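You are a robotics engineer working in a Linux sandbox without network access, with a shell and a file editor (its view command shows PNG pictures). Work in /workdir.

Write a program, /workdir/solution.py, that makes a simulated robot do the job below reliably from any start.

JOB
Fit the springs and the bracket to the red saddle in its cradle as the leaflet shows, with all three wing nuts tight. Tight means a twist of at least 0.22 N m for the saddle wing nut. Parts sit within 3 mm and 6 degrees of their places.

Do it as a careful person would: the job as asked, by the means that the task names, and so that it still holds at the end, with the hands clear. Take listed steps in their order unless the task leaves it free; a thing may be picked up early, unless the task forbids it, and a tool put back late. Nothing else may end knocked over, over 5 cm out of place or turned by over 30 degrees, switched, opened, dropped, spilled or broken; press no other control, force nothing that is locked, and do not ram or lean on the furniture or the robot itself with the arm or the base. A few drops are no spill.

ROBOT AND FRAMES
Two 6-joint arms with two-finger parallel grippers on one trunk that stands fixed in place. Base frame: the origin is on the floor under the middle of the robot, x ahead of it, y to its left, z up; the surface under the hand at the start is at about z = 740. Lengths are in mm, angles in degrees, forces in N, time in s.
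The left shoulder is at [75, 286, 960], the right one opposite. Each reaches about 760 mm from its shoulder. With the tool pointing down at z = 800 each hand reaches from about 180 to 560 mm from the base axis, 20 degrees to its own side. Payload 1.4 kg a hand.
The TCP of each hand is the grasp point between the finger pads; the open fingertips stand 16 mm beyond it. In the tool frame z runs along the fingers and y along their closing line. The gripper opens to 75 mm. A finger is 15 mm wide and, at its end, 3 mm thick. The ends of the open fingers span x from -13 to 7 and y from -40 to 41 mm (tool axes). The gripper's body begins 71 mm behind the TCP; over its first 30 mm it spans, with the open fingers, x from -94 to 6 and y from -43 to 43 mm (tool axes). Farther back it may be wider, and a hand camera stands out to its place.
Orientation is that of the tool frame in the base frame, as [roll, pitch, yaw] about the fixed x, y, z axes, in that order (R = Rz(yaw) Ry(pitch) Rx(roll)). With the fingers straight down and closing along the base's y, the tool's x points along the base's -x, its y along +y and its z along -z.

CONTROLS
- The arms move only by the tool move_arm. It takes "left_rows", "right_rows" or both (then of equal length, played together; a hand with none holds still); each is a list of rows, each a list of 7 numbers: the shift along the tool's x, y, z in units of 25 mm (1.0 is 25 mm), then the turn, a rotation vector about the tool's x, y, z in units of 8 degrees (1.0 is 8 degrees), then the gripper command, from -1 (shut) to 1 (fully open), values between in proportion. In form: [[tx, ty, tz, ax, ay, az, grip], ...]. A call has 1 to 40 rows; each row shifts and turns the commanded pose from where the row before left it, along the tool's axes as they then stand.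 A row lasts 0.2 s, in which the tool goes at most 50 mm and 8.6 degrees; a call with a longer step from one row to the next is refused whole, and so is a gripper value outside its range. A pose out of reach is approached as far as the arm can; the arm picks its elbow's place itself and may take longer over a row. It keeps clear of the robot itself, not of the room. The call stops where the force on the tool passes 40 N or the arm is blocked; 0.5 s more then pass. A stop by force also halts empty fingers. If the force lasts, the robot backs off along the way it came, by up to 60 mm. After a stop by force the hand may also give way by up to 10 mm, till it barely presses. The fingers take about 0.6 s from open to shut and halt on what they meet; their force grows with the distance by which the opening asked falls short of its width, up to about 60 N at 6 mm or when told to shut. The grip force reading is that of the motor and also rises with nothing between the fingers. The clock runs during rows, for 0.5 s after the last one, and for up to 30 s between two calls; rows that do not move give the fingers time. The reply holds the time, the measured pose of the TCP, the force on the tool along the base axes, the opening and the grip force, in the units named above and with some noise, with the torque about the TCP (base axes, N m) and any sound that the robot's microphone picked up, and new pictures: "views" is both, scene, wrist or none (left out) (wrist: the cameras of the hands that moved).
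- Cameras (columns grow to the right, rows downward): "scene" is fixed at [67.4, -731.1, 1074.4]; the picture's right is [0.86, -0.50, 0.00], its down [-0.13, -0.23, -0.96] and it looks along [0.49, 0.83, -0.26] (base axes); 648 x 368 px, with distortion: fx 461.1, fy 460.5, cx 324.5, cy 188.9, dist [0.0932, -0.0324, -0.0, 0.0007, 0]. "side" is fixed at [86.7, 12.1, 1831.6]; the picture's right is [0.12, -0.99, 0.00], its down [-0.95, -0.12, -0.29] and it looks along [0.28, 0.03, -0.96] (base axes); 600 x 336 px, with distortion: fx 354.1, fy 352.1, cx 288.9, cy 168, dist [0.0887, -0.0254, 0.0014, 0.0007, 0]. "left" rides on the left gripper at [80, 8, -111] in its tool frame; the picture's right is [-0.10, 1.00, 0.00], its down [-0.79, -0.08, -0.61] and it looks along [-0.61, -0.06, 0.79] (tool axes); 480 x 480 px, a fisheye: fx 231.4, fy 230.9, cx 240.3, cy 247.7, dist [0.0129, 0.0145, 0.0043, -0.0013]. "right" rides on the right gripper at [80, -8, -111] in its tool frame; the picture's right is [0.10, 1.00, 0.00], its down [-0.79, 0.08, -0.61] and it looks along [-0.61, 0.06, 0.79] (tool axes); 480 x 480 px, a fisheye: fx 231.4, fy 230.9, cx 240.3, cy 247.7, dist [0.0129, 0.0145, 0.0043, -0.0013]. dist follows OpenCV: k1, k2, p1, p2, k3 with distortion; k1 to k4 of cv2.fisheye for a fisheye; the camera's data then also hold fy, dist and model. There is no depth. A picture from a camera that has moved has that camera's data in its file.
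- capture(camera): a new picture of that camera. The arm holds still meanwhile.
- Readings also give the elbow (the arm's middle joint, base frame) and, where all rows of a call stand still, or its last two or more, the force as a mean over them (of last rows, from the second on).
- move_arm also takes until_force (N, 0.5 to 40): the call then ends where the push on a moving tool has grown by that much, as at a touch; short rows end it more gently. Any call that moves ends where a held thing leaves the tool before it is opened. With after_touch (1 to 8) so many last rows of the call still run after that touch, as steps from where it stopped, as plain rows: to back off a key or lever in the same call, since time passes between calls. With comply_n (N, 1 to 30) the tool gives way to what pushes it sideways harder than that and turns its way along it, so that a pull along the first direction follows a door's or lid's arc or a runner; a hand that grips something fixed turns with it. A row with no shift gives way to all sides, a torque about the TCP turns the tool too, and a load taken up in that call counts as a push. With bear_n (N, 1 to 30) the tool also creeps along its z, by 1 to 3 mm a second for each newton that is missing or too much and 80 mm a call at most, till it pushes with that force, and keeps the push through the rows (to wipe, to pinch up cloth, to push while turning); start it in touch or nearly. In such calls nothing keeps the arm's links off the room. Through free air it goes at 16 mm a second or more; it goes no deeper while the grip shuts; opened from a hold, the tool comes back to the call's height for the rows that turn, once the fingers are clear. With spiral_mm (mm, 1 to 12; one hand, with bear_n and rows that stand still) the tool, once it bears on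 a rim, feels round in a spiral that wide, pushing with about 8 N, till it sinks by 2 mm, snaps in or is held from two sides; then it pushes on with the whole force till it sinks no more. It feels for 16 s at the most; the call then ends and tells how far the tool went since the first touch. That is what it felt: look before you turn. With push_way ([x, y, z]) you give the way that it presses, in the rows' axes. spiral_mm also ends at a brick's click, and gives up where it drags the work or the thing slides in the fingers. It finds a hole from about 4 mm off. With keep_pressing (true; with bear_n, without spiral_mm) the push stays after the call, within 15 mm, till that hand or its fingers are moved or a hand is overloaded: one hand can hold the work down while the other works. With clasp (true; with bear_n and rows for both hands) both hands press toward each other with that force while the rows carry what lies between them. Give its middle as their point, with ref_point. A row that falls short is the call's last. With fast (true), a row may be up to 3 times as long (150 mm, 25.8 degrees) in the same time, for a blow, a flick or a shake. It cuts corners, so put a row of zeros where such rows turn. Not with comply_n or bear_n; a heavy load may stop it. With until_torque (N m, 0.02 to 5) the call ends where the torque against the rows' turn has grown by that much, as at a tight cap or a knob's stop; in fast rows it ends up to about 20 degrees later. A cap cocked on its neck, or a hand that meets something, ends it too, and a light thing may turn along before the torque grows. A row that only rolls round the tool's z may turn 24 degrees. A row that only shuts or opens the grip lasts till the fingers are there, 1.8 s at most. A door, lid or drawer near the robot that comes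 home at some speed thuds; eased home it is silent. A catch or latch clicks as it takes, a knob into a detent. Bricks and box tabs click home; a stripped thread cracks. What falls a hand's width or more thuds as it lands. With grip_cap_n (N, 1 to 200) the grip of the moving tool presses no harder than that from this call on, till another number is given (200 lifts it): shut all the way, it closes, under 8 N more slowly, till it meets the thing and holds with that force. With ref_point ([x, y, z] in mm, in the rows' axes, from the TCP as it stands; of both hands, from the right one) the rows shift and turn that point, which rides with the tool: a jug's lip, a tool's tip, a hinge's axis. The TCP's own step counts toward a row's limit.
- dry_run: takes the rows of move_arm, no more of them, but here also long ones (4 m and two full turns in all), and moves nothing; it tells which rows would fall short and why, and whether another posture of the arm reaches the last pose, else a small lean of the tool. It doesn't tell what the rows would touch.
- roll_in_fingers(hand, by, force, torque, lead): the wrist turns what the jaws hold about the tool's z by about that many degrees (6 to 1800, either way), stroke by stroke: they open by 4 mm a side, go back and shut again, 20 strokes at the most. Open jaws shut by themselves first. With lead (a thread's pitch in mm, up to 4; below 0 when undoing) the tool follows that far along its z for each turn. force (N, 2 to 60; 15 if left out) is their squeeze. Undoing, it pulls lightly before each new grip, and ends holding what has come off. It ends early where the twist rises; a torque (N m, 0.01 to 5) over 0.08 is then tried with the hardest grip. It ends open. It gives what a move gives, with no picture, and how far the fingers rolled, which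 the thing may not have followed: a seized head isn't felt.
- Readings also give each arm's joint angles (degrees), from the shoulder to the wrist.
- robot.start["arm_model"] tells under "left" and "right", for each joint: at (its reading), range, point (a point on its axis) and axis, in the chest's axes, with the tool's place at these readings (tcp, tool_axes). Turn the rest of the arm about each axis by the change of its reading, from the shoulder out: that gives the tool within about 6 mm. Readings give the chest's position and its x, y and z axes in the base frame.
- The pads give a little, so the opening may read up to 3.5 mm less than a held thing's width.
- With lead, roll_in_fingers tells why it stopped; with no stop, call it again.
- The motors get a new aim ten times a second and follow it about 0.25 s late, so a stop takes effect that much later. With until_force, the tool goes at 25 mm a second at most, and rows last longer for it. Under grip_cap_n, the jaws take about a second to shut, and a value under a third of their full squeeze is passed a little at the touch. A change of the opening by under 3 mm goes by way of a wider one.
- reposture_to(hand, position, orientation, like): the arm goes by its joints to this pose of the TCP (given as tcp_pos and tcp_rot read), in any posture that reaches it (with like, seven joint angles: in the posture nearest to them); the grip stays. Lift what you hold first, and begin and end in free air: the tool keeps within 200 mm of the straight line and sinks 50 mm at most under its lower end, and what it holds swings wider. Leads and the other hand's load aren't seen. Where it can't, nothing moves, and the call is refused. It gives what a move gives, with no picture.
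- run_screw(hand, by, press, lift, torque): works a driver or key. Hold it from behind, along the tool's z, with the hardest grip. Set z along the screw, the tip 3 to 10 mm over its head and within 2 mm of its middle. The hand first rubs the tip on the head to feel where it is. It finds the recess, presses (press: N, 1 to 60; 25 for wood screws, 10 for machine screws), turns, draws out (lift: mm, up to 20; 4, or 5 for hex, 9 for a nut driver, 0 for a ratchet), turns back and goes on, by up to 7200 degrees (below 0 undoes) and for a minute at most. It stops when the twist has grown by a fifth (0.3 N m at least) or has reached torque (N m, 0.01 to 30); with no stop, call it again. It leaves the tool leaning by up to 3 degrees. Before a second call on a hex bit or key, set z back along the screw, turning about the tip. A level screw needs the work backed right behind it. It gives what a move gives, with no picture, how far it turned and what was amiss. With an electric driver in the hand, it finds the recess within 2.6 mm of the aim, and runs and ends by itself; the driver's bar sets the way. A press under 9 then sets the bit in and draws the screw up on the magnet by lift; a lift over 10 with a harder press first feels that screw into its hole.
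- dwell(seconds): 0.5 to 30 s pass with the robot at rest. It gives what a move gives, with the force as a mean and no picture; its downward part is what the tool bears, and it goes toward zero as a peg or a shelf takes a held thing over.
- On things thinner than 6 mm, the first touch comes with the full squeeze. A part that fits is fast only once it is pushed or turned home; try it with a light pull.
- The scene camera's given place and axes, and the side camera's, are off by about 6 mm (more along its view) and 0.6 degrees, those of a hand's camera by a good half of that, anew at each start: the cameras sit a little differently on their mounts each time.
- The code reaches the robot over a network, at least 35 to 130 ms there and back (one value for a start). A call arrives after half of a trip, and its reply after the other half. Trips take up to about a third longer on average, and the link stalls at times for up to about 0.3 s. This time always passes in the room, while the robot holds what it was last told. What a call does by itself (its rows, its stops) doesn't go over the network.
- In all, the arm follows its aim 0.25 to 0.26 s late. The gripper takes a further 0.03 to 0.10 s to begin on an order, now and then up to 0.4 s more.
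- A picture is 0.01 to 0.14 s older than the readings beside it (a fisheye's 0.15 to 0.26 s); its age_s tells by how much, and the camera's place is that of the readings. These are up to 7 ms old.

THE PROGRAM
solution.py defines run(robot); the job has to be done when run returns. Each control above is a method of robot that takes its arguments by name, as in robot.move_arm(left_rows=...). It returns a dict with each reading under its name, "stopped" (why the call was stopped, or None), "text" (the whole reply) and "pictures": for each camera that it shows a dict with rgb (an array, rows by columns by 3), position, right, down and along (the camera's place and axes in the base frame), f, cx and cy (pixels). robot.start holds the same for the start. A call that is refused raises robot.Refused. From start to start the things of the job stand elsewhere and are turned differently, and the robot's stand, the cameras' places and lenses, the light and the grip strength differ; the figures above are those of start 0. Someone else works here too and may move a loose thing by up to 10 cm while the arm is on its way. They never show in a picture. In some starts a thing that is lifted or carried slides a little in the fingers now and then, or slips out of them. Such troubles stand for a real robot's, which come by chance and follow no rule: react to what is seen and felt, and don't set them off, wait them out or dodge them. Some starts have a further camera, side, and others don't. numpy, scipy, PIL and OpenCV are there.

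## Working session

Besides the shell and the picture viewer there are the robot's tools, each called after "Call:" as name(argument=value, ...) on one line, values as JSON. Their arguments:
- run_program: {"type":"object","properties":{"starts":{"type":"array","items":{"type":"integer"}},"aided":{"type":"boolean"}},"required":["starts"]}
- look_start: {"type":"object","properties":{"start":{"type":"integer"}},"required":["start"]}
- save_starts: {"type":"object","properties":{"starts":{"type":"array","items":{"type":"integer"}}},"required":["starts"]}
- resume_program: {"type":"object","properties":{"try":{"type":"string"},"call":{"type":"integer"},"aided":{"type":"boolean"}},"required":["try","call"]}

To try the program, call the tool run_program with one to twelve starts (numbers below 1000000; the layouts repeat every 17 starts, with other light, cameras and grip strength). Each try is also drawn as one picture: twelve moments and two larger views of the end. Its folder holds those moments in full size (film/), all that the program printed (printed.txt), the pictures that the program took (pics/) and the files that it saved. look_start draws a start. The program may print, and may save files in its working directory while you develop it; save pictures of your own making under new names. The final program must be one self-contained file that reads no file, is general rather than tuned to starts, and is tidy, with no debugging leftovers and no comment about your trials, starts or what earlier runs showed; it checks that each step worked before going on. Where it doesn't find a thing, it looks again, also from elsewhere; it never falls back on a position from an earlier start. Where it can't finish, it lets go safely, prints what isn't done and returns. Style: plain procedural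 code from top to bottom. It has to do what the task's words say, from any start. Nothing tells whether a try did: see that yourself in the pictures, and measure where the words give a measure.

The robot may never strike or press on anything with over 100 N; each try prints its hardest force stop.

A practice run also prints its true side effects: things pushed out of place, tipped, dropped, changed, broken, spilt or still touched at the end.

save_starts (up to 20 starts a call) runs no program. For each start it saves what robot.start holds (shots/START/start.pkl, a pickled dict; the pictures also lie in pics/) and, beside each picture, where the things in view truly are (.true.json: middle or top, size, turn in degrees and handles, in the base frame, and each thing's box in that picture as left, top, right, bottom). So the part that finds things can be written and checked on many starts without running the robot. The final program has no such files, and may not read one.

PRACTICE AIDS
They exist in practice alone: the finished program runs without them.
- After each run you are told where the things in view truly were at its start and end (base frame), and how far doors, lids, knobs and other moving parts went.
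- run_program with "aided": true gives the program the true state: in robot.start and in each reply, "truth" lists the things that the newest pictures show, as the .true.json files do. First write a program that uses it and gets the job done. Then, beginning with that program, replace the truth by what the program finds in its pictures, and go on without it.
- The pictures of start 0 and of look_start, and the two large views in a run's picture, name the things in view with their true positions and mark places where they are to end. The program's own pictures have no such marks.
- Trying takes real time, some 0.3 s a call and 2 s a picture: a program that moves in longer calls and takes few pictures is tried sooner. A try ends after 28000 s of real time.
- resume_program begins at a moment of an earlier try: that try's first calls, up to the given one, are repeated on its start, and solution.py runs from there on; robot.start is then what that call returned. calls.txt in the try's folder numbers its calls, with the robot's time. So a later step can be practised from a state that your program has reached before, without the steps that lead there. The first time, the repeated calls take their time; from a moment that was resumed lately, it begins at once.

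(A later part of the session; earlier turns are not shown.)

```bash
cd /workdir && cat src/50_motion* src/60_plan*
```

```text
# ---------------------------------------------------------------- moving an arm
# "aim" is the commanded posture. A moving joint trails it by FRICTION degrees; a joint that is
# held back pushes with STIFFNESS N m for each further degree.

FRICTION = np.array([0.3, 0.55, 0.38, 0.33, 0.33, 0.33])
STIFFNESS = np.radians([80.0, 80, 80, 10, 10, 10])
PARKED = {"left": np.array([35.0, -10, 95, 75, 0, 0]), "right": np.array([-35.0, -10, 95, 75, 0, 0])}
STRETCHED_ELBOW = 45.0


def take_readings(reply):
    for hand in HANDS:
        axes = Rotation.from_euler("xyz", reply[hand + "_tcp_rot"], degrees=True).as_matrix()
        arms[hand].update(q=inverse(hand, (np.array(reply[hand + "_tcp_pos"]), axes)),
                          angles=list(reply[hand + "_joint angles"]), width=reply[hand + "_gripper_width"],
                          force=np.array(reply[hand + "_wrist_force"]), torque=np.array(reply[hand + "_wrist_torque"]))


def joints(hand):
    arm = arms[hand]
    return arm["q"] - arm["error"][12:18] * arm["slack"]


def tool_pose(hand, q=None):
    return true_tool(hand, joints(hand) if q is None else q, 0, arms[hand]["error"])


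def posture(hand, pose):
    """The joint angles that truly put the tool at this pose."""
    error = arms[hand]["error"]
    q = inverse(hand, shifted(pose, -error[24:])) - error[:6]
    return q - error[6:12] * gravity_torque(hand, q - error[6:12] * gravity_torque(hand, q))


def joint_room(hand, poses):
    """How many degrees the joints are from their limits, for a pose or a stack of them."""
    error = arms[hand]["error"]
    q = inverse(hand, shifted(poses, -error[24:])) - error[:6]
    return np.minimum(q - JOINT_LOW, JOINT_HIGH - q).min(-1)


def set_aim(robot, hand, q):
    """Command this posture outright: rows are relative, so the aim drifts a little with each move."""
    arm = arms[hand]
    position, axes = forward(hand, np.clip(q, JOINT_LOW, JOINT_HIGH))
    arm.update(aim=q, moves=0)
    with suppress(robot.Refused):
        take_readings(robot.reposture_to(hand=hand, position=position.tolist(), like=arm["angles"],
                                         orientation=Rotation.from_matrix(axes).as_euler("xyz", degrees=True).tolist()))
        arm["aim"] = np.clip(q, JOINT_LOW, JOINT_HIGH)


def track_slack(arm, start, aims):
    """Follow each motor through its backlash, on its way from start to where it is read now."""
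    motors = [start]
    for aim in aims:
        motors.append(np.clip(motors[-1], aim - FRICTION / 2, aim + FRICTION / 2))
    steps = np.diff(motors, axis=0)
    shares = np.abs(steps) + 1e-6
    for step in steps + (arm["q"] - motors[-1]) * shares / shares.sum(0):
        arm["slack"] = np.clip(arm["slack"] + step / np.maximum(arm["error"][12:18], 0.02), -1, 1)


def play(robot, hand, path, opening=None, **options):
    """Command the postures of the path, one row each, with more rows where a step is too long."""
    arm = arms[hand]
    arm["opening"] = arm["opening"] if opening is None else opening
    grip = float(np.clip(2 * arm["opening"] / FULL_OPENING - 1, -1, 1))
    rows, aims, pose, todo = [], [arm["aim"]], forward(hand, arm["aim"]), list(path)
    while todo:
        following = forward(hand, todo[0])
        shift, turn = local(pose, following[0]), rotvec(pose[1].T @ following[1])
        pieces = int(max(np.linalg.norm(shift) / 49, np.linalg.norm(turn) / 8.5)) + 1
        if pieces > 1:
            todo[:1] = np.linspace(aims[-1], todo[0], pieces + 1)[1:]
            continue
        rows.append([float(v) for v in (*shift / 25, *turn / 8, grip)])
        aims.append(todo.pop(0))
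        pose = following
    for first in range(0, len(rows), 40):
        start = arm["q"]
        reply = robot.move_arm(**{hand + "_rows": rows[first:first + 40]}, **options)
        take_readings(reply)
        if reply["stopped"] or "out of reach" in reply["text"]:
            set_aim(robot, hand, arm["q"])
            return False
        track_slack(arm, start, aims[first + 1:first + 41])
        arm.update(aim=aims[min(first + 40, len(rows))], moves=arm["moves"] + 1)
    return True


def set_fingers(robot, hand, opening, **options):
    play(robot, hand, [arms[hand]["aim"]] * 2, opening, **options)
    return arms[hand]["width"]


def jacobian(hand, q, point=np.zeros(3)):
    """How far a point of the tool goes for one radian of each joint."""
    tool, points, axes = chain(hand, q)
    return np.cross(axes, apply(tool, point) - points)


def working_point(hand):
    """The point, in the tool's frame, at which the hand pushes: the held part's hole, or the fingertips."""
    held = arms[hand]["held"]
    return apply(held["hold"], hole_of(held["kind"])) if held else TIP * UP


def leaning(hand, q, force):
    """How far the joints' aims have to lead for the hand to bear its load and push with this force."""
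    torque, held = jacobian(hand, q, working_point(hand)) @ force, arms[hand]["held"]
    if held:
        torque += WEIGHTS.get(held["kind"], 0) * jacobian(hand, q, held["hold"][0])[:, 2]
    return arms[hand]["trim"] + torque / 1000 / STIFFNESS


def follow(robot, hand, poses, push=np.zeros(3), opening=None, **options):
    """Take the tool through the poses, one row each, with each joint's aim leading by its friction.
    push is the force for the tool to exert, throughout or at each pose."""
    trailing, path = joints(hand), []
    for pose, force in zip(poses, np.broadcast_to(push, (len(poses), 3))):
        q = posture(hand, pose)
        trailing = np.clip(trailing, q - 0.3, q + 0.3)
        path.append(q + FRICTION * np.tanh((q - trailing) / 0.12) + leaning(hand, q, force))
    return play(robot, hand, np.clip(path, JOINT_LOW - 2, JOINT_HIGH + 2), opening, **options)


def straight(start, goal, speed):
    """Poses along a straight line, slowing down toward its end."""
    shift, turn = goal[0] - start[0], rotvec(goal[1] @ start[1].T)
    count = int(max(np.linalg.norm(shift), 2 * np.linalg.norm(turn)) / (0.13 * speed)) + 2
    return [(start[0] + t * shift, rot(t * turn) @ start[1]) for t in np.sin(np.linspace(0, np.pi / 2, count + 1)[1:])]


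def glide(robot, hand, goal, speed=50.0, **options):
    return follow(robot, hand, straight(tool_pose(hand), goal, speed), **options)


def settle(robot, hand, goal, within=1.0):
    """Glide to a pose in free air, and trim the joints' aims by what they fall short."""
    arm, point = arms[hand], working_point(hand)
    for _ in range(4):
        glide(robot, hand, goal, 40)
        arm["trim"] = np.clip(arm["trim"] + 0.5 * (posture(hand, goal) - joints(hand)), -1, 1)
        if np.linalg.norm((apply(goal, point) - apply(tool_pose(hand), point))[:2]) < within:
            break


def relax(robot, hand, push=np.zeros(3), opening=None):
    """Stay in place, and push with no more than this force."""
    return play(robot, hand, [arms[hand]["q"] + leaning(hand, arms[hand]["q"], push)] * 2, opening)


def take_picture(robot, hand):
    arm = arms[hand]
    if arm["q"][2] < STRETCHED_ELBOW:
        take_readings(robot.dwell(seconds=1))
    shot = robot.capture(camera=hand)["pictures"][hand]
    return make_picture(hand, shot, arm["q"], arm["slack"], arm["width"])


@cache
def tool_points(width):
    """Points on the ends of the fingers, and points on the rest of the hand and its camera."""
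    heights, front, back, thick = np.array(FINGER_SECTIONS[::-1]).T

    def fingers(levels, spacing):
        return [(x, side * (width / 2 + y), z) for z in levels for side in (-1, 1)
                for rear in [np.interp(z, heights, back)] for y in (0, np.interp(z, heights, thick))
                for x in np.linspace(rear, np.interp(z, heights, front), int((6 - rear) / spacing) + 2)]

    body = [(x, y, z) for x in np.linspace(-94, 8, 6) for y in np.linspace(-50, 50, 6) for z in (-68, -100)]
    camera = [(80 + 19 * np.sin(a), y, -111 + 19 * np.cos(a)) for a in np.arange(-1.2, 3, 0.6) for y in (-18, 0, 18)]
    bar = [(x, y, -125) for x in (20, 40, 60) for y in (-15, 15)]
    return np.array(fingers((TIP, 12, 7, 1, -6, -14), 5)), np.array(fingers((-28, -44, -60), 18) + body + camera + bar)


def clearance(poses, width, load=None):
    """For a stack of tool poses: the least height of the fingers' ends and the load over the things
    on the bench, and that of the rest of the hand."""
    ends, rest = tool_points(width)
    gaps = []
    for points, heights in ((ends if load is None else np.vstack([ends, load]), "near"), (rest, "wide")):
        places = poses[0][:, None] + points @ np.swapaxes(poses[1], 1, 2)
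        gaps.append((places[..., 2] - height_at(places, bench[heights])).min(1))
    return gaps


def stack(poses):
    return np.array([pose[0] for pose in poses]), np.array([pose[1] for pose in poses])


def raised(hand, q, by):
    """The posture with the hand lifted from the shoulder by about so much."""
    points = chain(hand, q)[1]
    lift = np.degrees(by / np.linalg.norm(points[3] - points[1]))
    return np.clip(q + lift * np.array([0, -1, 0, 0.8, 0, 0]), JOINT_LOW, JOINT_HIGH)


def route(hand, goal, width):
    """The corners of the lowest path to the posture that stays well clear of the things on the bench."""
    start, held = arms[hand]["aim"], arms[hand]["held"]
    ends, rest = tool_points(width)
    points = np.vstack([ends[::3], rest] + ([apply(held["hold"], skin(held["kind"], 8))] if held else []))

    def gaps(a, b):
        path = np.linspace(a, b, int(np.abs(b - a).max() / 1.5) + 2)
        places = np.array([apply(tool_pose(hand, q), points) for q in path])
        return (places[..., 2] - height_at(places, bench["wide"])).min(1)

    lifts = (0, 25, 50, 80, 120, 170)
    ways_out = [[raised(hand, q, by) for by in lifts] for q in (start, goal)]
    dips = [[min(gap.min() - min(gap[0] - 2, 12), 0) for gap in map(partial(gaps, ways[0]), ways)] for ways in ways_out]
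    best = None
    for first, second in sorted(np.ndindex(len(lifts), len(lifts)), key=sum):
        corners = [start, ways_out[0][first], ways_out[1][second], goal]
        margin = min(12 + np.abs(goal - start).max(), 32)
        spare = min(gaps(*corners[1:3]).min() - margin, 0) + dips[0][first] + dips[1][second]
        if best is None or spare > best[0] + 1:
            best = spare, corners
        if spare >= 0:
            break
    return best[1]


def paced(hand, corners):
    """Rows that speed up and slow down smoothly from each corner to the next."""
    path = []
    for a, b in zip(corners, corners[1:]):
        length = max(np.abs(b - a).max() / 5.5, np.linalg.norm(forward(hand, b)[0] - forward(hand, a)[0]) / 35)
        length *= np.interp(min(a[2], b[2]), [JOINT_LOW[2], STRETCHED_ELBOW], [2.5, 1])
        if length > 0.01:
            steps = np.minimum(np.hanning(int(length) + 4)[1:-1], 0.6)
            path += list(a + np.outer(np.cumsum(steps) / steps.sum(), b - a))
    return path + [corners[-1]] * 2


def travel(robot, hand, goal, opening=None):
    """Go to a posture through free air, after the other arm has made room."""
    other = HANDS[hand == "left"]
    if np.abs(arms[other]["aim"] - PARKED[other]).max() > 3:
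        play(robot, other, paced(other, route(other, PARKED[other], arms[other]["width"])))
    if arms[hand]["moves"] > 12:
        set_aim(robot, hand, arms[hand]["aim"])
    corners = route(hand, goal, max(arms[hand]["width"], opening or 0))
    return play(robot, hand, paced(hand, corners), opening)


# ---------------------------------------------------------------- planning grips and placings
# A hold is a part's pose in the frame of the tool.

# The band of each part that the fingers take, as (radius, z from, z to).
BANDS = {"pad": (16, 0, 7), "spring": (14, 18, 40), "spacer": (13, 21, 43), "cup": (15.5, 7, 10),
         "bracket": (11.2, 14, 38), "washer": (11, 0, 2), "nut": (8.5, 1, 11)}
# The height of each part's underside when it is fitted, and the tilt from which it falls back upright.
SEATS = {"pad": 758, "spring": 765, "spacer": 765, "cup": 798, "bracket": 808, "washer": 812, "nut": 814}
STEADY = {"pad": 40, "spring": 12, "spacer": 12, "cup": 20, "bracket": 4, "washer": 50, "nut": 26}
TIPPING = {"pad": 22, "cup": 22, "washer": 22, "bracket": 15}
TILTS = np.arange(-55, 76, 2.5)
HOVER = 30.0
NOSE = 2
NUT_START, NUT_OPENING, PITCH = 70, 62, 1.25
RAKE = 55

failed_grips = []


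def stud_top(stud):
    return apply(bench["saddle"], [*STUDS[stud], STUD_TOP])


def reach_to(hand, places):
    return np.linalg.norm((places - BASE[hand])[..., :2], axis=-1)


def heading_to(hand, place):
    return np.degrees(np.arctan2(*(place - BASE[hand])[1::-1]))


def nearest_hand(place):
    return min(HANDS, key=lambda hand: reach_to(hand, place))


def pinches(kind, closing):
    """The ways to pinch a part along about this line of its own frame: the line that the part
    offers, half its width there, and points midway between the places that the fingers meet."""
    radius, low, high = BANDS[kind]
    across, height = unit(closing * [1, 1, 0]), height_of(kind)
    band, wing = (np.outer(np.linspace(*span, 5), UP) for span in ((low, high), (13, 22)))
    found = [(across, radius, band)] if kind != "nut" or abs(across[0]) < 0.2 else []
    if kind in ("spring", "spacer"):
        found.append((UP, height / 2, (radius - 2) * circle(8) + height / 2 * UP))
    if kind == "nut":
        found += [(np.eye(3)[0], WING[:, 0].max(), wing)]
        found += [(np.eye(3)[1], WING_THICKNESS / 2, wing[-1:] + [x, 0, 0]) for x in (-16, 16)]
    return [(line * np.sign(line @ closing), half, points) for line, half, points in found if abs(line @ closing) > 0.91]


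def depth_in_fingers(poses, points):
    """For a stack of tool poses: how far inside the finger's face the best of the points lies."""
    x, _, z = np.moveaxis((points - poses[0][:, None]) @ poses[1], 2, 0)
    _, front, back, _ = FINGER_SECTIONS[0]
    return np.minimum(np.minimum(TIP - z, front - x), 0.77 * (x - back) + 0.64 * (TIP - z)).max(1)


def ease(hand, poses, rise):
    """A score of how easily the arm takes these poses and rises from them; below 0 it cannot."""
    room = np.minimum(joint_room(hand, poses), joint_room(hand, shifted(poses, rise * UP)))
    return np.minimum(room - 1, 0.5 + 0.1 * np.minimum(room, 32))


def comfort(hand, poses, opening, rise, overlap):
    """A score of each of a stack of tool poses: -inf if the arm can't take it, if the hand meets
    something, or if the fingertips go deeper into something than by the overlap."""
    score = ease(hand, poses, rise)
    near = score > 0
    ends, rest = clearance((poses[0][near], poses[1][near]), opening)
    score[near] += np.where((ends > -overlap) & (rest > 3), 0.1 * np.minimum(rest, 20) + 0.1 * np.minimum(ends, 0), -np.inf)
    return np.where(near, score, -np.inf)


def fingers_at(place, yaw, tilts):
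    """A stack of tool poses with the fingers closing level and their lowest point at the place."""
    axes = rot(yaw * UP) @ np.array([pointing(0, tilt) for tilt in tilts])
    tips = np.c_[5.6 * np.clip(tilts / 40, -1.15, 1), 0 * tilts, 0 * tilts + TIP]
    return place - (axes @ tips[..., None])[..., 0], axes


def times_failed(poses):
    """For a stack of tool poses: how often a grip much like it has failed."""
    return sum((np.linalg.norm(poses[0] - position, axis=1) < 12) & ((poses[1] * axes).sum((1, 2)) > 2.85)
               for position, axes in failed_grips)


def grips(part, hand):
    """The ways to take the part, best first, and of those that give the same hold only the best."""
    kind, pose, found = part["kind"], part["pose"], {}
    for yaw in np.arange(0, 360, 5.0) + yaw_of(pose):
        ahead, closing, _ = rot(yaw * UP).T
        for line, half, points in pinches(kind, closing @ pose[1]):
            line, points = pose[1] @ line, apply(pose, points)
            centre, skew = points.mean(0), angle(line, closing)
            opening = round(2 * half + 14 + 0.4 * skew)
            aligned = turned(pose, rotvec(swing(line, closing)), centre)
            shallow = points[:, 2].max() - centre[2] - 5
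            for way, offset in enumerate((-9 * UP, shallow * UP, 3 * ahead - 9 * UP, -3 * ahead - 9 * UP)):
                poses = fingers_at(centre + offset, yaw, TILTS)
                if joint_room(hand, poses).max() < 0:
                    continue
                ends, rest = clearance(poses, opening)
                lift = np.maximum(np.where(ends < 2, -ends, 0), 4 - rest)
                poses = shifted(poses, np.outer(lift, UP))
                depth = np.minimum(*(depth_in_fingers(poses, points + side * half * line) for side in (-1, 1)))
                easy = ease(hand, poses, HOVER + 5)
                score = (np.minimum(depth, 5.5) + easy + 0.1 * np.minimum(rest + lift, 20)
                         - 0.04 * np.abs(TILTS - 5) - 0.2 * skew - 0.5 * (way > 0) - 2 * times_failed(poses))
                for i in np.flatnonzero((depth > 1.2) & (easy > 0)):
                    tool = poses[0][i], poses[1][i]
                    hold = compose(invert(tool), aligned)
                    key = (*np.round(hold[0] / 3), *np.round(hold[1][:, 0 if kind == "bracket" else 2] * 30), half, i)
                    if key not in found or score[i] > found[key]["score"]:
                        found[key] = {"hand": hand, "tool": tool, "hold": hold, "opening": opening, "width": 2 * half,
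                                      "touch": ends[i] + lift[i] < 0.1, "score": score[i]}
    return sorted(found.values(), key=lambda grip: -grip["score"])


def threading(kind, hold):
    """How a held part is tipped to catch a stud: its hole, its low side and the angle, in its own frame."""
    toward_wrist = local(hold, -TOOL) + 8 * hold[1][0]
    low = unit(np.cross(UP, hold[1][1]))
    low = unit(hole_of(kind)) if kind == "bracket" else low * np.sign(low @ toward_wrist)
    return hole_of(kind), low, TIPPING.get(kind, 0)


def tipped(pose, hole, low, by):
    return turned(pose, by * pose[1] @ np.cross(UP, low), apply(pose, hole))


def fitting(hand, kind, hold, opening, stud):
    """The score of the best way to fit a part that is held so, and the part's pose on the stud's top."""
    if kind == "bracket":
        tops = stack([compose(bench["saddle"], (np.r_[POST, STUD_TOP], np.eye(3)))])
    else:
        tops = stack([(stud_top(stud), rot(yaw * UP)) for yaw in range(0, 360, 10)])
    top = np.zeros(3), np.eye(3)
    moves = [top, tipped(top, *threading(kind, hold)), shifted(top, (max(SEATS[kind], 765) - STUD_TOP) * UP)]
    if kind == "nut":
        moves = [(top[0], rot(-share * NUT_START * UP)) for share in (0, 0.5, 1)]
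    score = np.inf
    for move in moves:
        tool = compose(move, invert(hold))
        score = np.minimum(score, comfort(hand, (tops[0] + tops[1] @ tool[0], tops[1] @ tool[1]), opening, 22, 7))
        if score.max() < 0:
            break
    best = score.argmax()
    return score[best] - 0.08 * angle(hold[1][:, 2], [-0.1, 0, -1]), (tops[0][best], tops[1][best])


def free_spots(kind, hands):
    """(score, place) of some level, open places on the bench that are handy for one of these hands."""
    grid = apply(bench["frame"], level_grid([TABLE_FRONT - 10, -500], [TABLE_BACK, 440], 0, 4.0))
    inland = local(bench["frame"], grid)[..., 0] > TABLE_FRONT + 55
    grid[..., 2] = height_at(grid, bench["near"])
    size, room = 125 if kind == "bracket" else 22, np.full(grid.shape[:2], -np.inf)
    for level in (TABLE_TOP, BOARD_TOP):
        flat, clear = (4 * cv2.distanceTransform(np.uint8(np.abs(grid[..., 2] - level) < step), cv2.DIST_L2, 5)
                       for step in (1, 13))
        room = np.where(inland & (flat > size), 0.1 * np.minimum(flat - size, 14) + 0.05 * np.minimum(clear, 70), room)
    spots = []
    for hand in hands:
        score = room - np.maximum(np.abs(reach_to(hand, grid) - 400) - 70, 0) / 25
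        for _ in range(4):
            best = np.unravel_index(score.argmax(), score.shape)
            if np.isfinite(score[best]):
                spots.append((room[best] - max(abs(reach_to(hands[0], grid[best]) - 400) - 70, 0) / 25, grid[best]))
                score[np.linalg.norm(grid - grid[best], axis=2) < 45] = -np.inf
    return spots


def releases(kind, hold, opening):
    """(score, tilt of the tool, height of the part's middle) of the best ways to set a held part down."""
    ups = np.array([pointing(0, tilt)[2] for tilt in TILTS])
    centre = apply(hold, height_of(kind) / 2 * UP)
    body, ends, rest = (((centre - points) @ ups.T).max(0) for points in (apply(hold, skin(kind, 5)), *tool_points(opening)))
    height = np.max([body, ends - 1, rest + 4], axis=0)
    tilt = angle(ups, hold[1][:, 2])
    tilt = np.minimum(tilt, 180 - tilt) if kind in TWO_WAY else tilt
    score = -np.where(tilt < STEADY[kind], 5 * tilt / STEADY[kind], 12 + 0.1 * tilt + 0.5 * body) - 0.7 * (height - body)
    score[height - body > 9] = -np.inf
    return [(score[i], TILTS[i], height[i]) for i in np.argsort(-score)[:2] if np.isfinite(score[i])]


def setting_down(hand, kind, hold, opening, release, spots):
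    """The score of the best of the spots for this release, and the tool's pose there."""
    score, tilt, height = release
    axes = np.tile([pointing(yaw, tilt) for yaw in range(0, 360, 15)], (len(spots), 1, 1))
    merit, places = (np.repeat(values, 24, axis=0) for values in zip(*spots))
    poses = places + height * UP - axes @ apply(hold, height_of(kind) / 2 * UP), axes
    merit = merit + comfort(hand, poses, opening, HOVER + 15, 2)
    if kind == "bracket":
        merit -= angle(axes @ hold[1][:, 0], bench["saddle"][1][:, 0]) / 20
    return score + merit.max(), (poses[0][merit.argmax()], axes[merit.argmax()])


def staging(kind, ways, stud):
    """Of these grips, the best for standing the part up within easy reach: (score, grip, tool's pose)."""
    spots = {hand: free_spots(kind, (nearest_hand(stud_top(stud)), hand)) for hand in {grip["hand"] for grip in ways}}
    pairs = [(grip, release) for grip in ways if spots[grip["hand"]]
             for release in releases(kind, grip["hold"], grip["opening"])]
    best = -np.inf, None, None
    for grip, release in sorted(pairs, key=lambda pair: -pair[0]["score"] - pair[1][0])[:150]:
        if grip["score"] + release[0] + 9.7 > best[0]:
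            score, pose = setting_down(grip["hand"], kind, grip["hold"], grip["opening"], release, spots[grip["hand"]])
            best = max(best, (score + grip["score"], grip, pose), key=lambda plan: plan[0])
    return best


def stands_level(part):
    feet = apply(part["pose"], min(BANDS[part["kind"]][0], 13) * circle(12))
    return tilt_of(part) < 1 and np.abs(height_at(feet) - feet[:, 2]).max() < 2


def plan_for(part, stud, detour):
    """(score, grip, whether the part can go straight on the stud); no grip if the fingers can't take it.
    detour is the cost of setting the part down on the way."""
    kind = part["kind"]
    map_obstacles(part["pose"][0])
    ways = sorted((grip for hand in HANDS for grip in grips(part, hand)), key=lambda grip: -grip["score"])
    score, grip, _ = staging(kind, ways, stud)
    best = score - detour, grip, False
    map_obstacles(stud_top(stud))
    for grip in ways if stands_level(part) else ():
        if grip["score"] + 5.7 > best[0] and grip["width"] == 2 * BANDS[kind][0]:
            score = grip["score"] + fitting(grip["hand"], kind, grip["hold"], grip["opening"], stud)[0]
            best = max(best, (score, grip, True), key=lambda plan: plan[0])
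    map_obstacles()
    return best


def raking(part):
    """(hand, tool's pose, direction) for dragging a part with the shut fingertips over its top, or None."""
    map_obstacles(part["pose"][0])
    hand, centre, body = nearest_hand(middle(part)), middle(part), apply(part["pose"], skin(part["kind"], 3))
    choices = np.array(list(product(range(-60, 61, 10), range(10, 76, 5), range(-105, 106, 15), range(0, 22, 3))))
    heading, beyond = rot(heading_to(hand, centre) * UP), choices[:, 3:]
    axes = heading @ np.array([pointing(*choice[:3]) for choice in choices])
    ahead = unit(axes[:, :, 2] * [1, 1, 0])
    tips = centre * [1, 1, 0] + beyond * ahead
    behind = ((tips[:, None] - body) * ahead[:, None]).sum(2)
    slope = -axes[:, 2:, 2] / np.linalg.norm(axes[:, :2, 2], axis=1, keepdims=True)
    tips[:, 2] = np.where(behind > -2, body[:, 2] - slope * np.maximum(behind, 0), body[:, 2].min()).max(1) + 3
    poses = tips - TIP * axes[:, :, 2], axes
    score = np.min([comfort(hand, shifted(poses, -drag * ahead - 3 * UP), 0, HOVER, 6) for drag in (0, RAKE / 2, RAKE)], 0)
    best = (score + 0.4 * np.minimum(beyond[:, 0], 15) - 0.02 * np.abs(choices[:, 0]) - times_failed(poses)).argmax()
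    map_obstacles()
    return (hand, (poses[0][best], axes[best]), -ahead[best]) if np.isfinite(score[best]) else None


def over_nut(place, yaw, tilt):
    """The tool's pose with the fingers round a nut whose underside is at the place."""
    positions, axes = fingers_at(place + 3 * UP, yaw, np.array([tilt]))
    return positions[0], axes[0]


def wrenching(stud):
    """(hand, tilt, least yaw, greatest yaw) with which the nut on this stud is turned in the longest strokes."""
    place, best = stud_top(stud), (-np.inf,)
    map_obstacles(place)
    for hand, tilt in product(HANDS, range(10, 56, 5)):
        yaws = heading_to(hand, place) + np.arange(-180, 181, 5)
        poses = stack([over_nut(np.r_[place[:2], SEATS["nut"]], yaw, tilt) for yaw in yaws])
        score = comfort(hand, poses, NUT_OPENING, HOVER + 8, 3)
        for stroke in (90, 180):
            worst = np.lib.stride_tricks.sliding_window_view(score, stroke // 5 + 1).min(1)
            least = yaws[worst.argmax()]
            best = max(best, (worst.max() + stroke / 60 - 0.03 * abs(tilt - 15), hand, tilt, least, least + stroke))
    map_obstacles()
    return best[1:] if np.isfinite(best[0]) else None
```

```bash
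cd /workdir && cat src/70_survey* src/80_handle*
```

```text
# ---------------------------------------------------------------- looking round
# Postures of the left arm that look down from high up; the right arm mirrors them.
HIGH_VIEWS = np.array([[-50.0, 20, 85, 60, 0, 0], [-55, 27, 80, 62, -20, 60], [-15, 25, 78, 55, 20, -60],
                       [-10, 10, 95, 60, 0, 0]])
# Closer views, as (x and y in the saddle's frame, distance, tilt, lean to the side, roll).
CLOSE_VIEWS = {"right": [(-90, -450, 190, 0, 0, 0), (40, -470, 200, 10, 15, -50), (200, -400, 190, 20, 0, 0),
                         (220, -290, 190, 20, -10, 35), (60, -300, 170, 10, 0, 0), (0, -330, 190, 0, 20, 70),
                         (-110, -300, 170, 0, -15, -60), (-120, -160, 180, 10, 0, 0), (30, -190, 190, 20, -10, -30),
                         (0, -60, 220, 25, 10, 30)],
               "left": [(0, 330, 230, 0, 0, 0), (20, 300, 230, 15, -15, -60), (0, 80, 200, 0, 15, 60),
                        (40, 60, 190, 20, 0, 0), (-120, 40, 190, 0, -10, -40), (0, -60, 200, 5, -20, -60),
                        (-120, -130, 180, 0, 0, 0), (10, -150, 190, 20, 10, 40), (-70, -280, 190, 15, 0, 0),
                        (50, -280, 200, 25, -10, -25)]}


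def view_posture(hand, target, distance, tilt, side=0, roll=0):
    """The posture nearest to the wished view of the target, or None."""
    heading = heading_to(hand, target)
    sight = rot([0, -15, 0]) @ UP
    costs, poses = [], []
    for more in range(-10, 51, 5):
        for share in (1, 0.5, 0):
            axes = rot(heading * UP) @ rot([side * share, 0, 0]) @ pointing(0, tilt + more, roll * share)
            for farther in range(0, 200, 15):
                costs.append(abs(more) / 10 + farther / 30 + 3 * (1 - share))
                poses.append((target - axes @ (MOUNT[hand][0] + sight * (distance + farther)), axes))
    poses = stack(poses)
    free = (joint_room(hand, poses) > 5) & (np.minimum(*clearance(poses, FULL_OPENING)) > 22)
    free &= inverse(hand, shifted(poses, -arms[hand]["error"][24:]))[:, 2] > STRETCHED_ELBOW - 5
    best = np.where(free, costs, np.inf).argmin()
    return posture(hand, (poses[0][best], poses[1][best])) if free.any() else None


def look_at(robot, hand, target, *view):
    """A list with the picture of the target from this view, empty if the arm can't take it."""
    goal = view_posture(hand, target, *view)
    if goal is None or not travel(robot, hand, goal, FULL_OPENING):
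        return []
    return [take_picture(robot, hand)]


def studs_outline(eye, studs=range(3)):
    """The edges of the studs' ends, as far as no part hides them."""
    outline = []
    for stud in studs:
        top = np.r_[STUDS[stud], STUD_TOP]
        points, tangents, outward, channel = part_outline("stud", eye - top)[0]
        bare = points[:, 2] + STUD_TOP > bench["stacks"][stud]
        outline.append((points[bare] + top, tangents[bare], outward[bare], channel))
    return outline


def place_bench(pictures):
    rough = find_saddle(pictures)
    if rough:
        pose, _ = fit_pose(saddle_outline, rough, pictures, [20, 20, 5, 1e-3, 1e-3, 5], [8, 4, 2, 1.5])
        bench["saddle"] = pose[0] * [1, 1, 0], pose[1]
        bench["frame"] = pose[0] * [1, 1, 0], np.eye(3)
        map_bench()
    return rough


def close_views(robot, offset=0):
    map_obstacles(wary=True)
    return [picture for hand, views in CLOSE_VIEWS.items() for x, y, *view in views
            for picture in look_at(robot, hand, apply(bench["frame"], [x + offset, y + offset, TABLE_TOP]), *view)]


def survey(robot):
    """Look at the bench from many sides, calibrate the arms and find the saddle. Returns the pictures."""
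    pictures = []
    for hand, other, mirror in (("left", "right", 1), ("right", "left", [-1, 1, 1, 1, -1, -1])):
        play(robot, other, paced(other, [arms[other]["aim"], PARKED[other]]))
        for goal in HIGH_VIEWS * mirror:
            play(robot, hand, paced(hand, [arms[hand]["aim"], goal]))
            pictures.append(take_picture(robot, hand))
    if not place_bench(calibrate(pictures, match_features(pictures), (10, 5, 2, 1))):
        return None
    pictures += close_views(robot)
    matches = match_features(pictures)
    place_bench(calibrate(pictures, matches, (10, 5, 2, 1)))
    pictures = calibrate(pictures, matches, (3, 1.5, 0.7, 0.4, 0.4), height_at)
    if not place_bench(pictures):
        return None
    near = [p for p in pictures if np.linalg.norm(p["camera"][0] - bench["frame"][0] - STUD_TOP * UP) < 330]
    bench["saddle"], _ = fit_pose(studs_outline, bench["saddle"], near, [3, 3, 1e-3, 1e-3, 1e-3, 1], [4, 3, 2, 1.5])
    bench["rest"] = bench["saddle"]
    return pictures


def forget(part):
    parts[:] = [other for other in parts if other is not part]


def note_parts(pictures, place=None):
    """Add the parts that the pictures show, round the place or anywhere, to those that are known."""
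    if not any(part["kind"] == "bracket" for part in parts):
        parts.extend(find_bracket(pictures))
    for part in parts:
        if part["kind"] == "bracket" or "stud" in part:
            explain(pictures, part)
    for part in find_parts(pictures, [kind for kind in COUNTS if kind != "bracket" and still_needed(kind)], place):
        part["checked"] = place is not None and np.linalg.norm((middle(part) - place)[:2]) < 40
        same = [other for other in parts if "stud" not in other and np.linalg.norm(middle(other) - middle(part)) < 16]
        if part["checked"] or all(part["support"] > other["support"] for other in same):
            for other in same:
                forget(other)
            parts.append(part)
            log('  found', part['kind'], middle(part), 'tilt', tilt_of(part), 'sup', part['support'], 'area', part['area'], 'rough', 1000 * part['rough'])
    map_obstacles()


@cache
def viewpoints(hand):
    """Tool poses all round the origin, from which the hand's camera sees it, and the camera's places."""
    sights = [rot([aside, up, 0]) @ UP for aside, up in ((0, -15), (0, 5), (-30, -14), (30, -14))]
    poses, eyes = [], []
    for heading, tilt, spin, sight in product(range(0, 360, 20), (20, 35, 50, 63), range(-120, 121, 30), sights):
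        axes = pointing(heading, tilt, spin) @ swing(sight, UP)
        for distance in (125, 150, 180, 220, 270, 330):
            eyes.append(-distance * axes @ sight)
            poses.append((eyes[-1] - axes @ MOUNT[hand][0], axes))
    return stack(poses), np.array(eyes)


def look_round(robot, hand, place, count):
    """Pictures of a place from near by, and from as many sides as can be."""
    poses, eyes = viewpoints(hand)
    poses = shifted(poses, place)
    q = inverse(hand, poses)
    choices = np.flatnonzero((joint_room(hand, poses) > 6) & (q[:, 2] > STRETCHED_ELBOW))
    choices = choices[np.minimum(*clearance((poses[0][choices], poses[1][choices]), FULL_OPENING)) > 18]
    lines = place + eyes[choices, None] * np.linspace(0.2, 1, 30)[:, None]
    hidden = (height_at(lines, bench["blocks"]) > lines[..., 2] - 8).any(1)
    q, eyes = q[choices], eyes[choices]
    cost = np.linalg.norm(eyes, axis=1) + 150 * hidden + np.abs(q[:, 4:]) @ [0.4, 0.15]
    pictures = []
    for _ in range(min(count, len(choices))):
        best = (cost + 0.4 * np.abs(q - arms[hand]["q"]).max(1)).argmin()
        cost += 2.2 * np.maximum(70 - angle(eyes, eyes[best]), 0)
        if travel(robot, hand, posture(hand, (poses[0][choices[best]], poses[1][choices[best]])), FULL_OPENING):
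            pictures.append(take_picture(robot, hand))
    return pictures


def look_closely(robot, place):
    """Look at a place from several sides and note the parts round it."""
    log('LOOK', place)
    map_obstacles(wary=True)
    place = np.r_[place[:2], BOARD_TOP + 8]
    note_parts(look_round(robot, nearest_hand(place), place, 4), place)


def look_again(robot, part):
    forget(part)
    look_closely(robot, middle(part))


def still_needed(kind):
    return COUNTS[kind] - sum(part["kind"] == kind and "stud" in part for part in parts)


def loose_parts(kind):
    """As many loose parts of this kind as are still needed, the most clearly seen first."""
    found = [part for part in parts if part["kind"] == kind and "stud" not in part]
    return sorted(found, key=lambda part: -part["support"])[:still_needed(kind)]


def doubtful(part):
    unsure_kind = part["kind"] in ("spring", "spacer") and 0.011 < part["rough"] < 0.022
    return not part["checked"] and (unsure_kind or part["support"] < 0.33 or not stands_level(part))


# ---------------------------------------------------------------- taking a part and setting it down

def seek(kind, poses, pictures, spread, axes=np.eye(3)):
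    """The best fit of a part to the pictures from these first guesses, the likeliest first: (pose, support)."""
    best = None
    for pose in poses:
        fit = fit_pose(partial(part_outline, kind), pose, pictures, spread, [6, 4, 2, 1.5], axes=axes)
        best = fit if best is None or fit[1] > best[1] + 0.06 else best
        if best[1] > 0.55:
            break
    return best


def see_loose(part, picture):
    """Touch up a loose part's place. Returns whether the picture shows it there, or a close look just has."""
    spin = 2 if part["kind"] in ("nut", "bracket") else 1e-3
    give = 0.3 if part["kind"] == "spring" else 1.0
    pose, support = seek(part["kind"], [part["pose"]], [picture], [give, give, 1e-3, 1e-3, 1e-3, spin])
    log('  loose', part['kind'], pose[0] - part['pose'][0], 'sup', support, true_miss(part['kind'], pose))
    seen = support > 0.28 and np.linalg.norm(pose[0] - part["pose"][0]) < 4.5
    if seen:
        part["pose"] = pose
    return seen or part["checked"]


def held_pose(hand):
    return compose(tool_pose(hand), arms[hand]["held"]["hold"])


def holding(hand, pose):
    """The tool's pose when the held part is at this one."""
    return compose(pose, invert(arms[hand]["held"]["hold"]))


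def still_held(hand):
    return abs(arms[hand]["width"] + 1 - arms[hand]["held"]["width"]) < 5.5


def see_held(hand, picture):
    """Measure how the part sits in the fingers, where it may have slid. Returns whether it shows there."""
    held = arms[hand]["held"]
    closing, pose = picture["tool"][1][:, 1], compose(picture["tool"], held["taken"])
    axes = np.c_[unit(np.cross(closing, UP)), closing, UP]
    guesses = [pose] + [shifted(pose, 5 * axes @ way[[0, 2, 1]]) for way in circle(6)]
    guesses += [turned(pose, by * closing, picture["tool"][0]) for by in (-8, 8, -16, 16)]
    pose, support = seek(held["kind"], guesses, [picture], [2, 1, 0.5, 1, 2, 2], axes)
    hold = compose(invert(picture["tool"]), pose)
    log('  held', held['kind'], 'w', arms[hand]['width'], 'sup', support, hold[0] - held['taken'][0], rotvec(hold[1] @ held['taken'][1].T), true_miss(held['kind'], pose))
    if support > 0.25:
        held["hold"] = hold
    return support > 0.25 and still_held(hand)


def headroom(kind, pose, tool):
    """How far the tool has to rise for the fingers to be well clear of a part."""
    return max(apply(pose, skin(kind, 5))[:, 2].max() - apply(tool, TIP * UP)[2] + 18, HOVER + 5)


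def let_go(robot, hand, opening, rise):
    """Open the fingers where they stand and lift them off."""
    relax(robot, hand)
    arms[hand]["held"] = None
    relax(robot, hand, opening=opening)
    glide(robot, hand, shifted(tool_pose(hand), rise * UP))


def reach_down(robot, hand, tool, touch):
    """Lower the open fingers to this pose, if need be till they touch the bench, and shut them."""
    settle(robot, hand, shifted(tool, 15 * UP), 3)
    settle(robot, hand, shifted(tool, 8 * UP), 1.5)
    glide(robot, hand, shifted(tool, -3 * touch * UP), 20)
    if touch:
        follow(robot, hand, [shifted(tool, -3 * UP)], -2 * UP)
    log('  down', tool_pose(hand)[0] - tool[0], arms[hand]['force'], 'trim', arms[hand]['trim'])
    relax(robot, hand, -1.5 * touch * UP)
    set_fingers(robot, hand, 0)


def take(robot, part, grip):
    """Pick a part up. If that fails, the hand ends empty and the part is looked for again."""
    hand, from_part = grip["hand"], compose(invert(part["pose"]), grip["tool"])
    rise = headroom(part["kind"], part["pose"], grip["tool"])
    if (travel(robot, hand, posture(hand, shifted(grip["tool"], rise * UP)), grip["opening"])
            and see_loose(part, take_picture(robot, hand))):
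        tool = compose(part["pose"], from_part)
        tool = tool if joint_room(hand, tool) > 0 else grip["tool"]
        reach_down(robot, hand, tool, grip["touch"])
        log('  shut', arms[hand]['width'], grip['width'], tool_pose(hand)[0] - tool[0], arms[hand]['force'])
        position, axes = compose(invert(tool_pose(hand)), compose(tool, grip["hold"]))
        hold = np.array([position[0], grip["hold"][0][1], position[2]]), axes
        held = arms[hand]["held"] = dict(grip, kind=part["kind"], hold=hold, taken=hold, tool=tool, level=stands_level(part))
        if still_held(hand):
            glide(robot, hand, shifted(tool, HOVER * UP))
            log('  lifted', tool_pose(hand)[0] - tool[0], arms[hand]['force'])
            if see_held(hand, take_picture(robot, hand)):
                held["taken"] = held["hold"]
                forget(part)
                map_obstacles()
                return True
            if arms[hand]["width"] > 1:
                glide(robot, hand, tool, 20)
        failed_grips.append(tool)
        let_go(robot, hand, max(grip["opening"], arms[hand]["width"] + 6), rise)
    look_again(robot, part)
    return False


def lose(robot, hand):
    """The part has left the fingers: look for it under the hand."""
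    log('LOST')
    place = held_pose(hand)[0]
    let_go(robot, hand, arms[hand]["held"]["opening"], max(STUD_TOP + 15 - place[2], 5))
    look_closely(robot, place)


def carry(robot, hand, tool):
    """Take the held part through free air. Returns whether it is still in the fingers."""
    for _ in range(2):
        if travel(robot, hand, posture(hand, tool)) or not still_held(hand):
            break
    return still_held(hand)


def set_down(robot, hand, stud):
    """Stand the held part on the bench within easy reach, or else put it back where it was."""
    held = arms[hand]["held"]
    kind = held["kind"]
    if not still_held(hand):
        return lose(robot, hand)
    tool = staging(kind, [held], stud)[2] or held["tool"]
    log('SET DOWN', kind, tool[0], posture(hand, tool))
    if not carry(robot, hand, shifted(tool, HOVER * UP)):
        return lose(robot, hand)
    glide(robot, hand, shifted(tool, 7 * UP))
    glide(robot, hand, shifted(tool, -3 * UP), 20)
    part = {"kind": kind, "pose": held_pose(hand), "support": 1.0, "checked": False, "rough": 0}
    log('  set', part['pose'][0], tilt_of(part), arms[hand]['force'])
    let_go(robot, hand, held["opening"], headroom(kind, part["pose"], tool))
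    if angle(part["pose"][1][:, 2], UP) < 8 and held["level"]:
        parts.append(dict(part, pose=toppled(kind, part["pose"], height_at(part["pose"][0]))))
        return map_obstacles()
    return look_closely(robot, middle(part))


def rake(robot, part, hand, tool, way):
    """Drag a part toward the arm with the shut fingertips."""
    log('RAKE', part['kind'], middle(part), posture(hand, tool), apply(tool, TIP * UP) - middle(part))
    failed_grips.append(tool)
    if travel(robot, hand, posture(hand, shifted(tool, HOVER * UP)), 0):
        settle(robot, hand, shifted(tool, 12 * UP), 2)
        glide(robot, hand, shifted(tool, -3 * UP), 15)
        log('  landed', tool_pose(hand)[0] - tool[0], arms[hand]['force'])
        follow(robot, hand, straight(shifted(tool, -3 * UP), shifted(tool, RAKE * way - 3 * UP), 25), -UP)
        log('  raked', tool_pose(hand)[0] - tool[0], arms[hand]['force'])
        let_go(robot, hand, 0, HOVER + 10)
    forget(part)
    look_closely(robot, middle(part) + 0.6 * RAKE * way)
```

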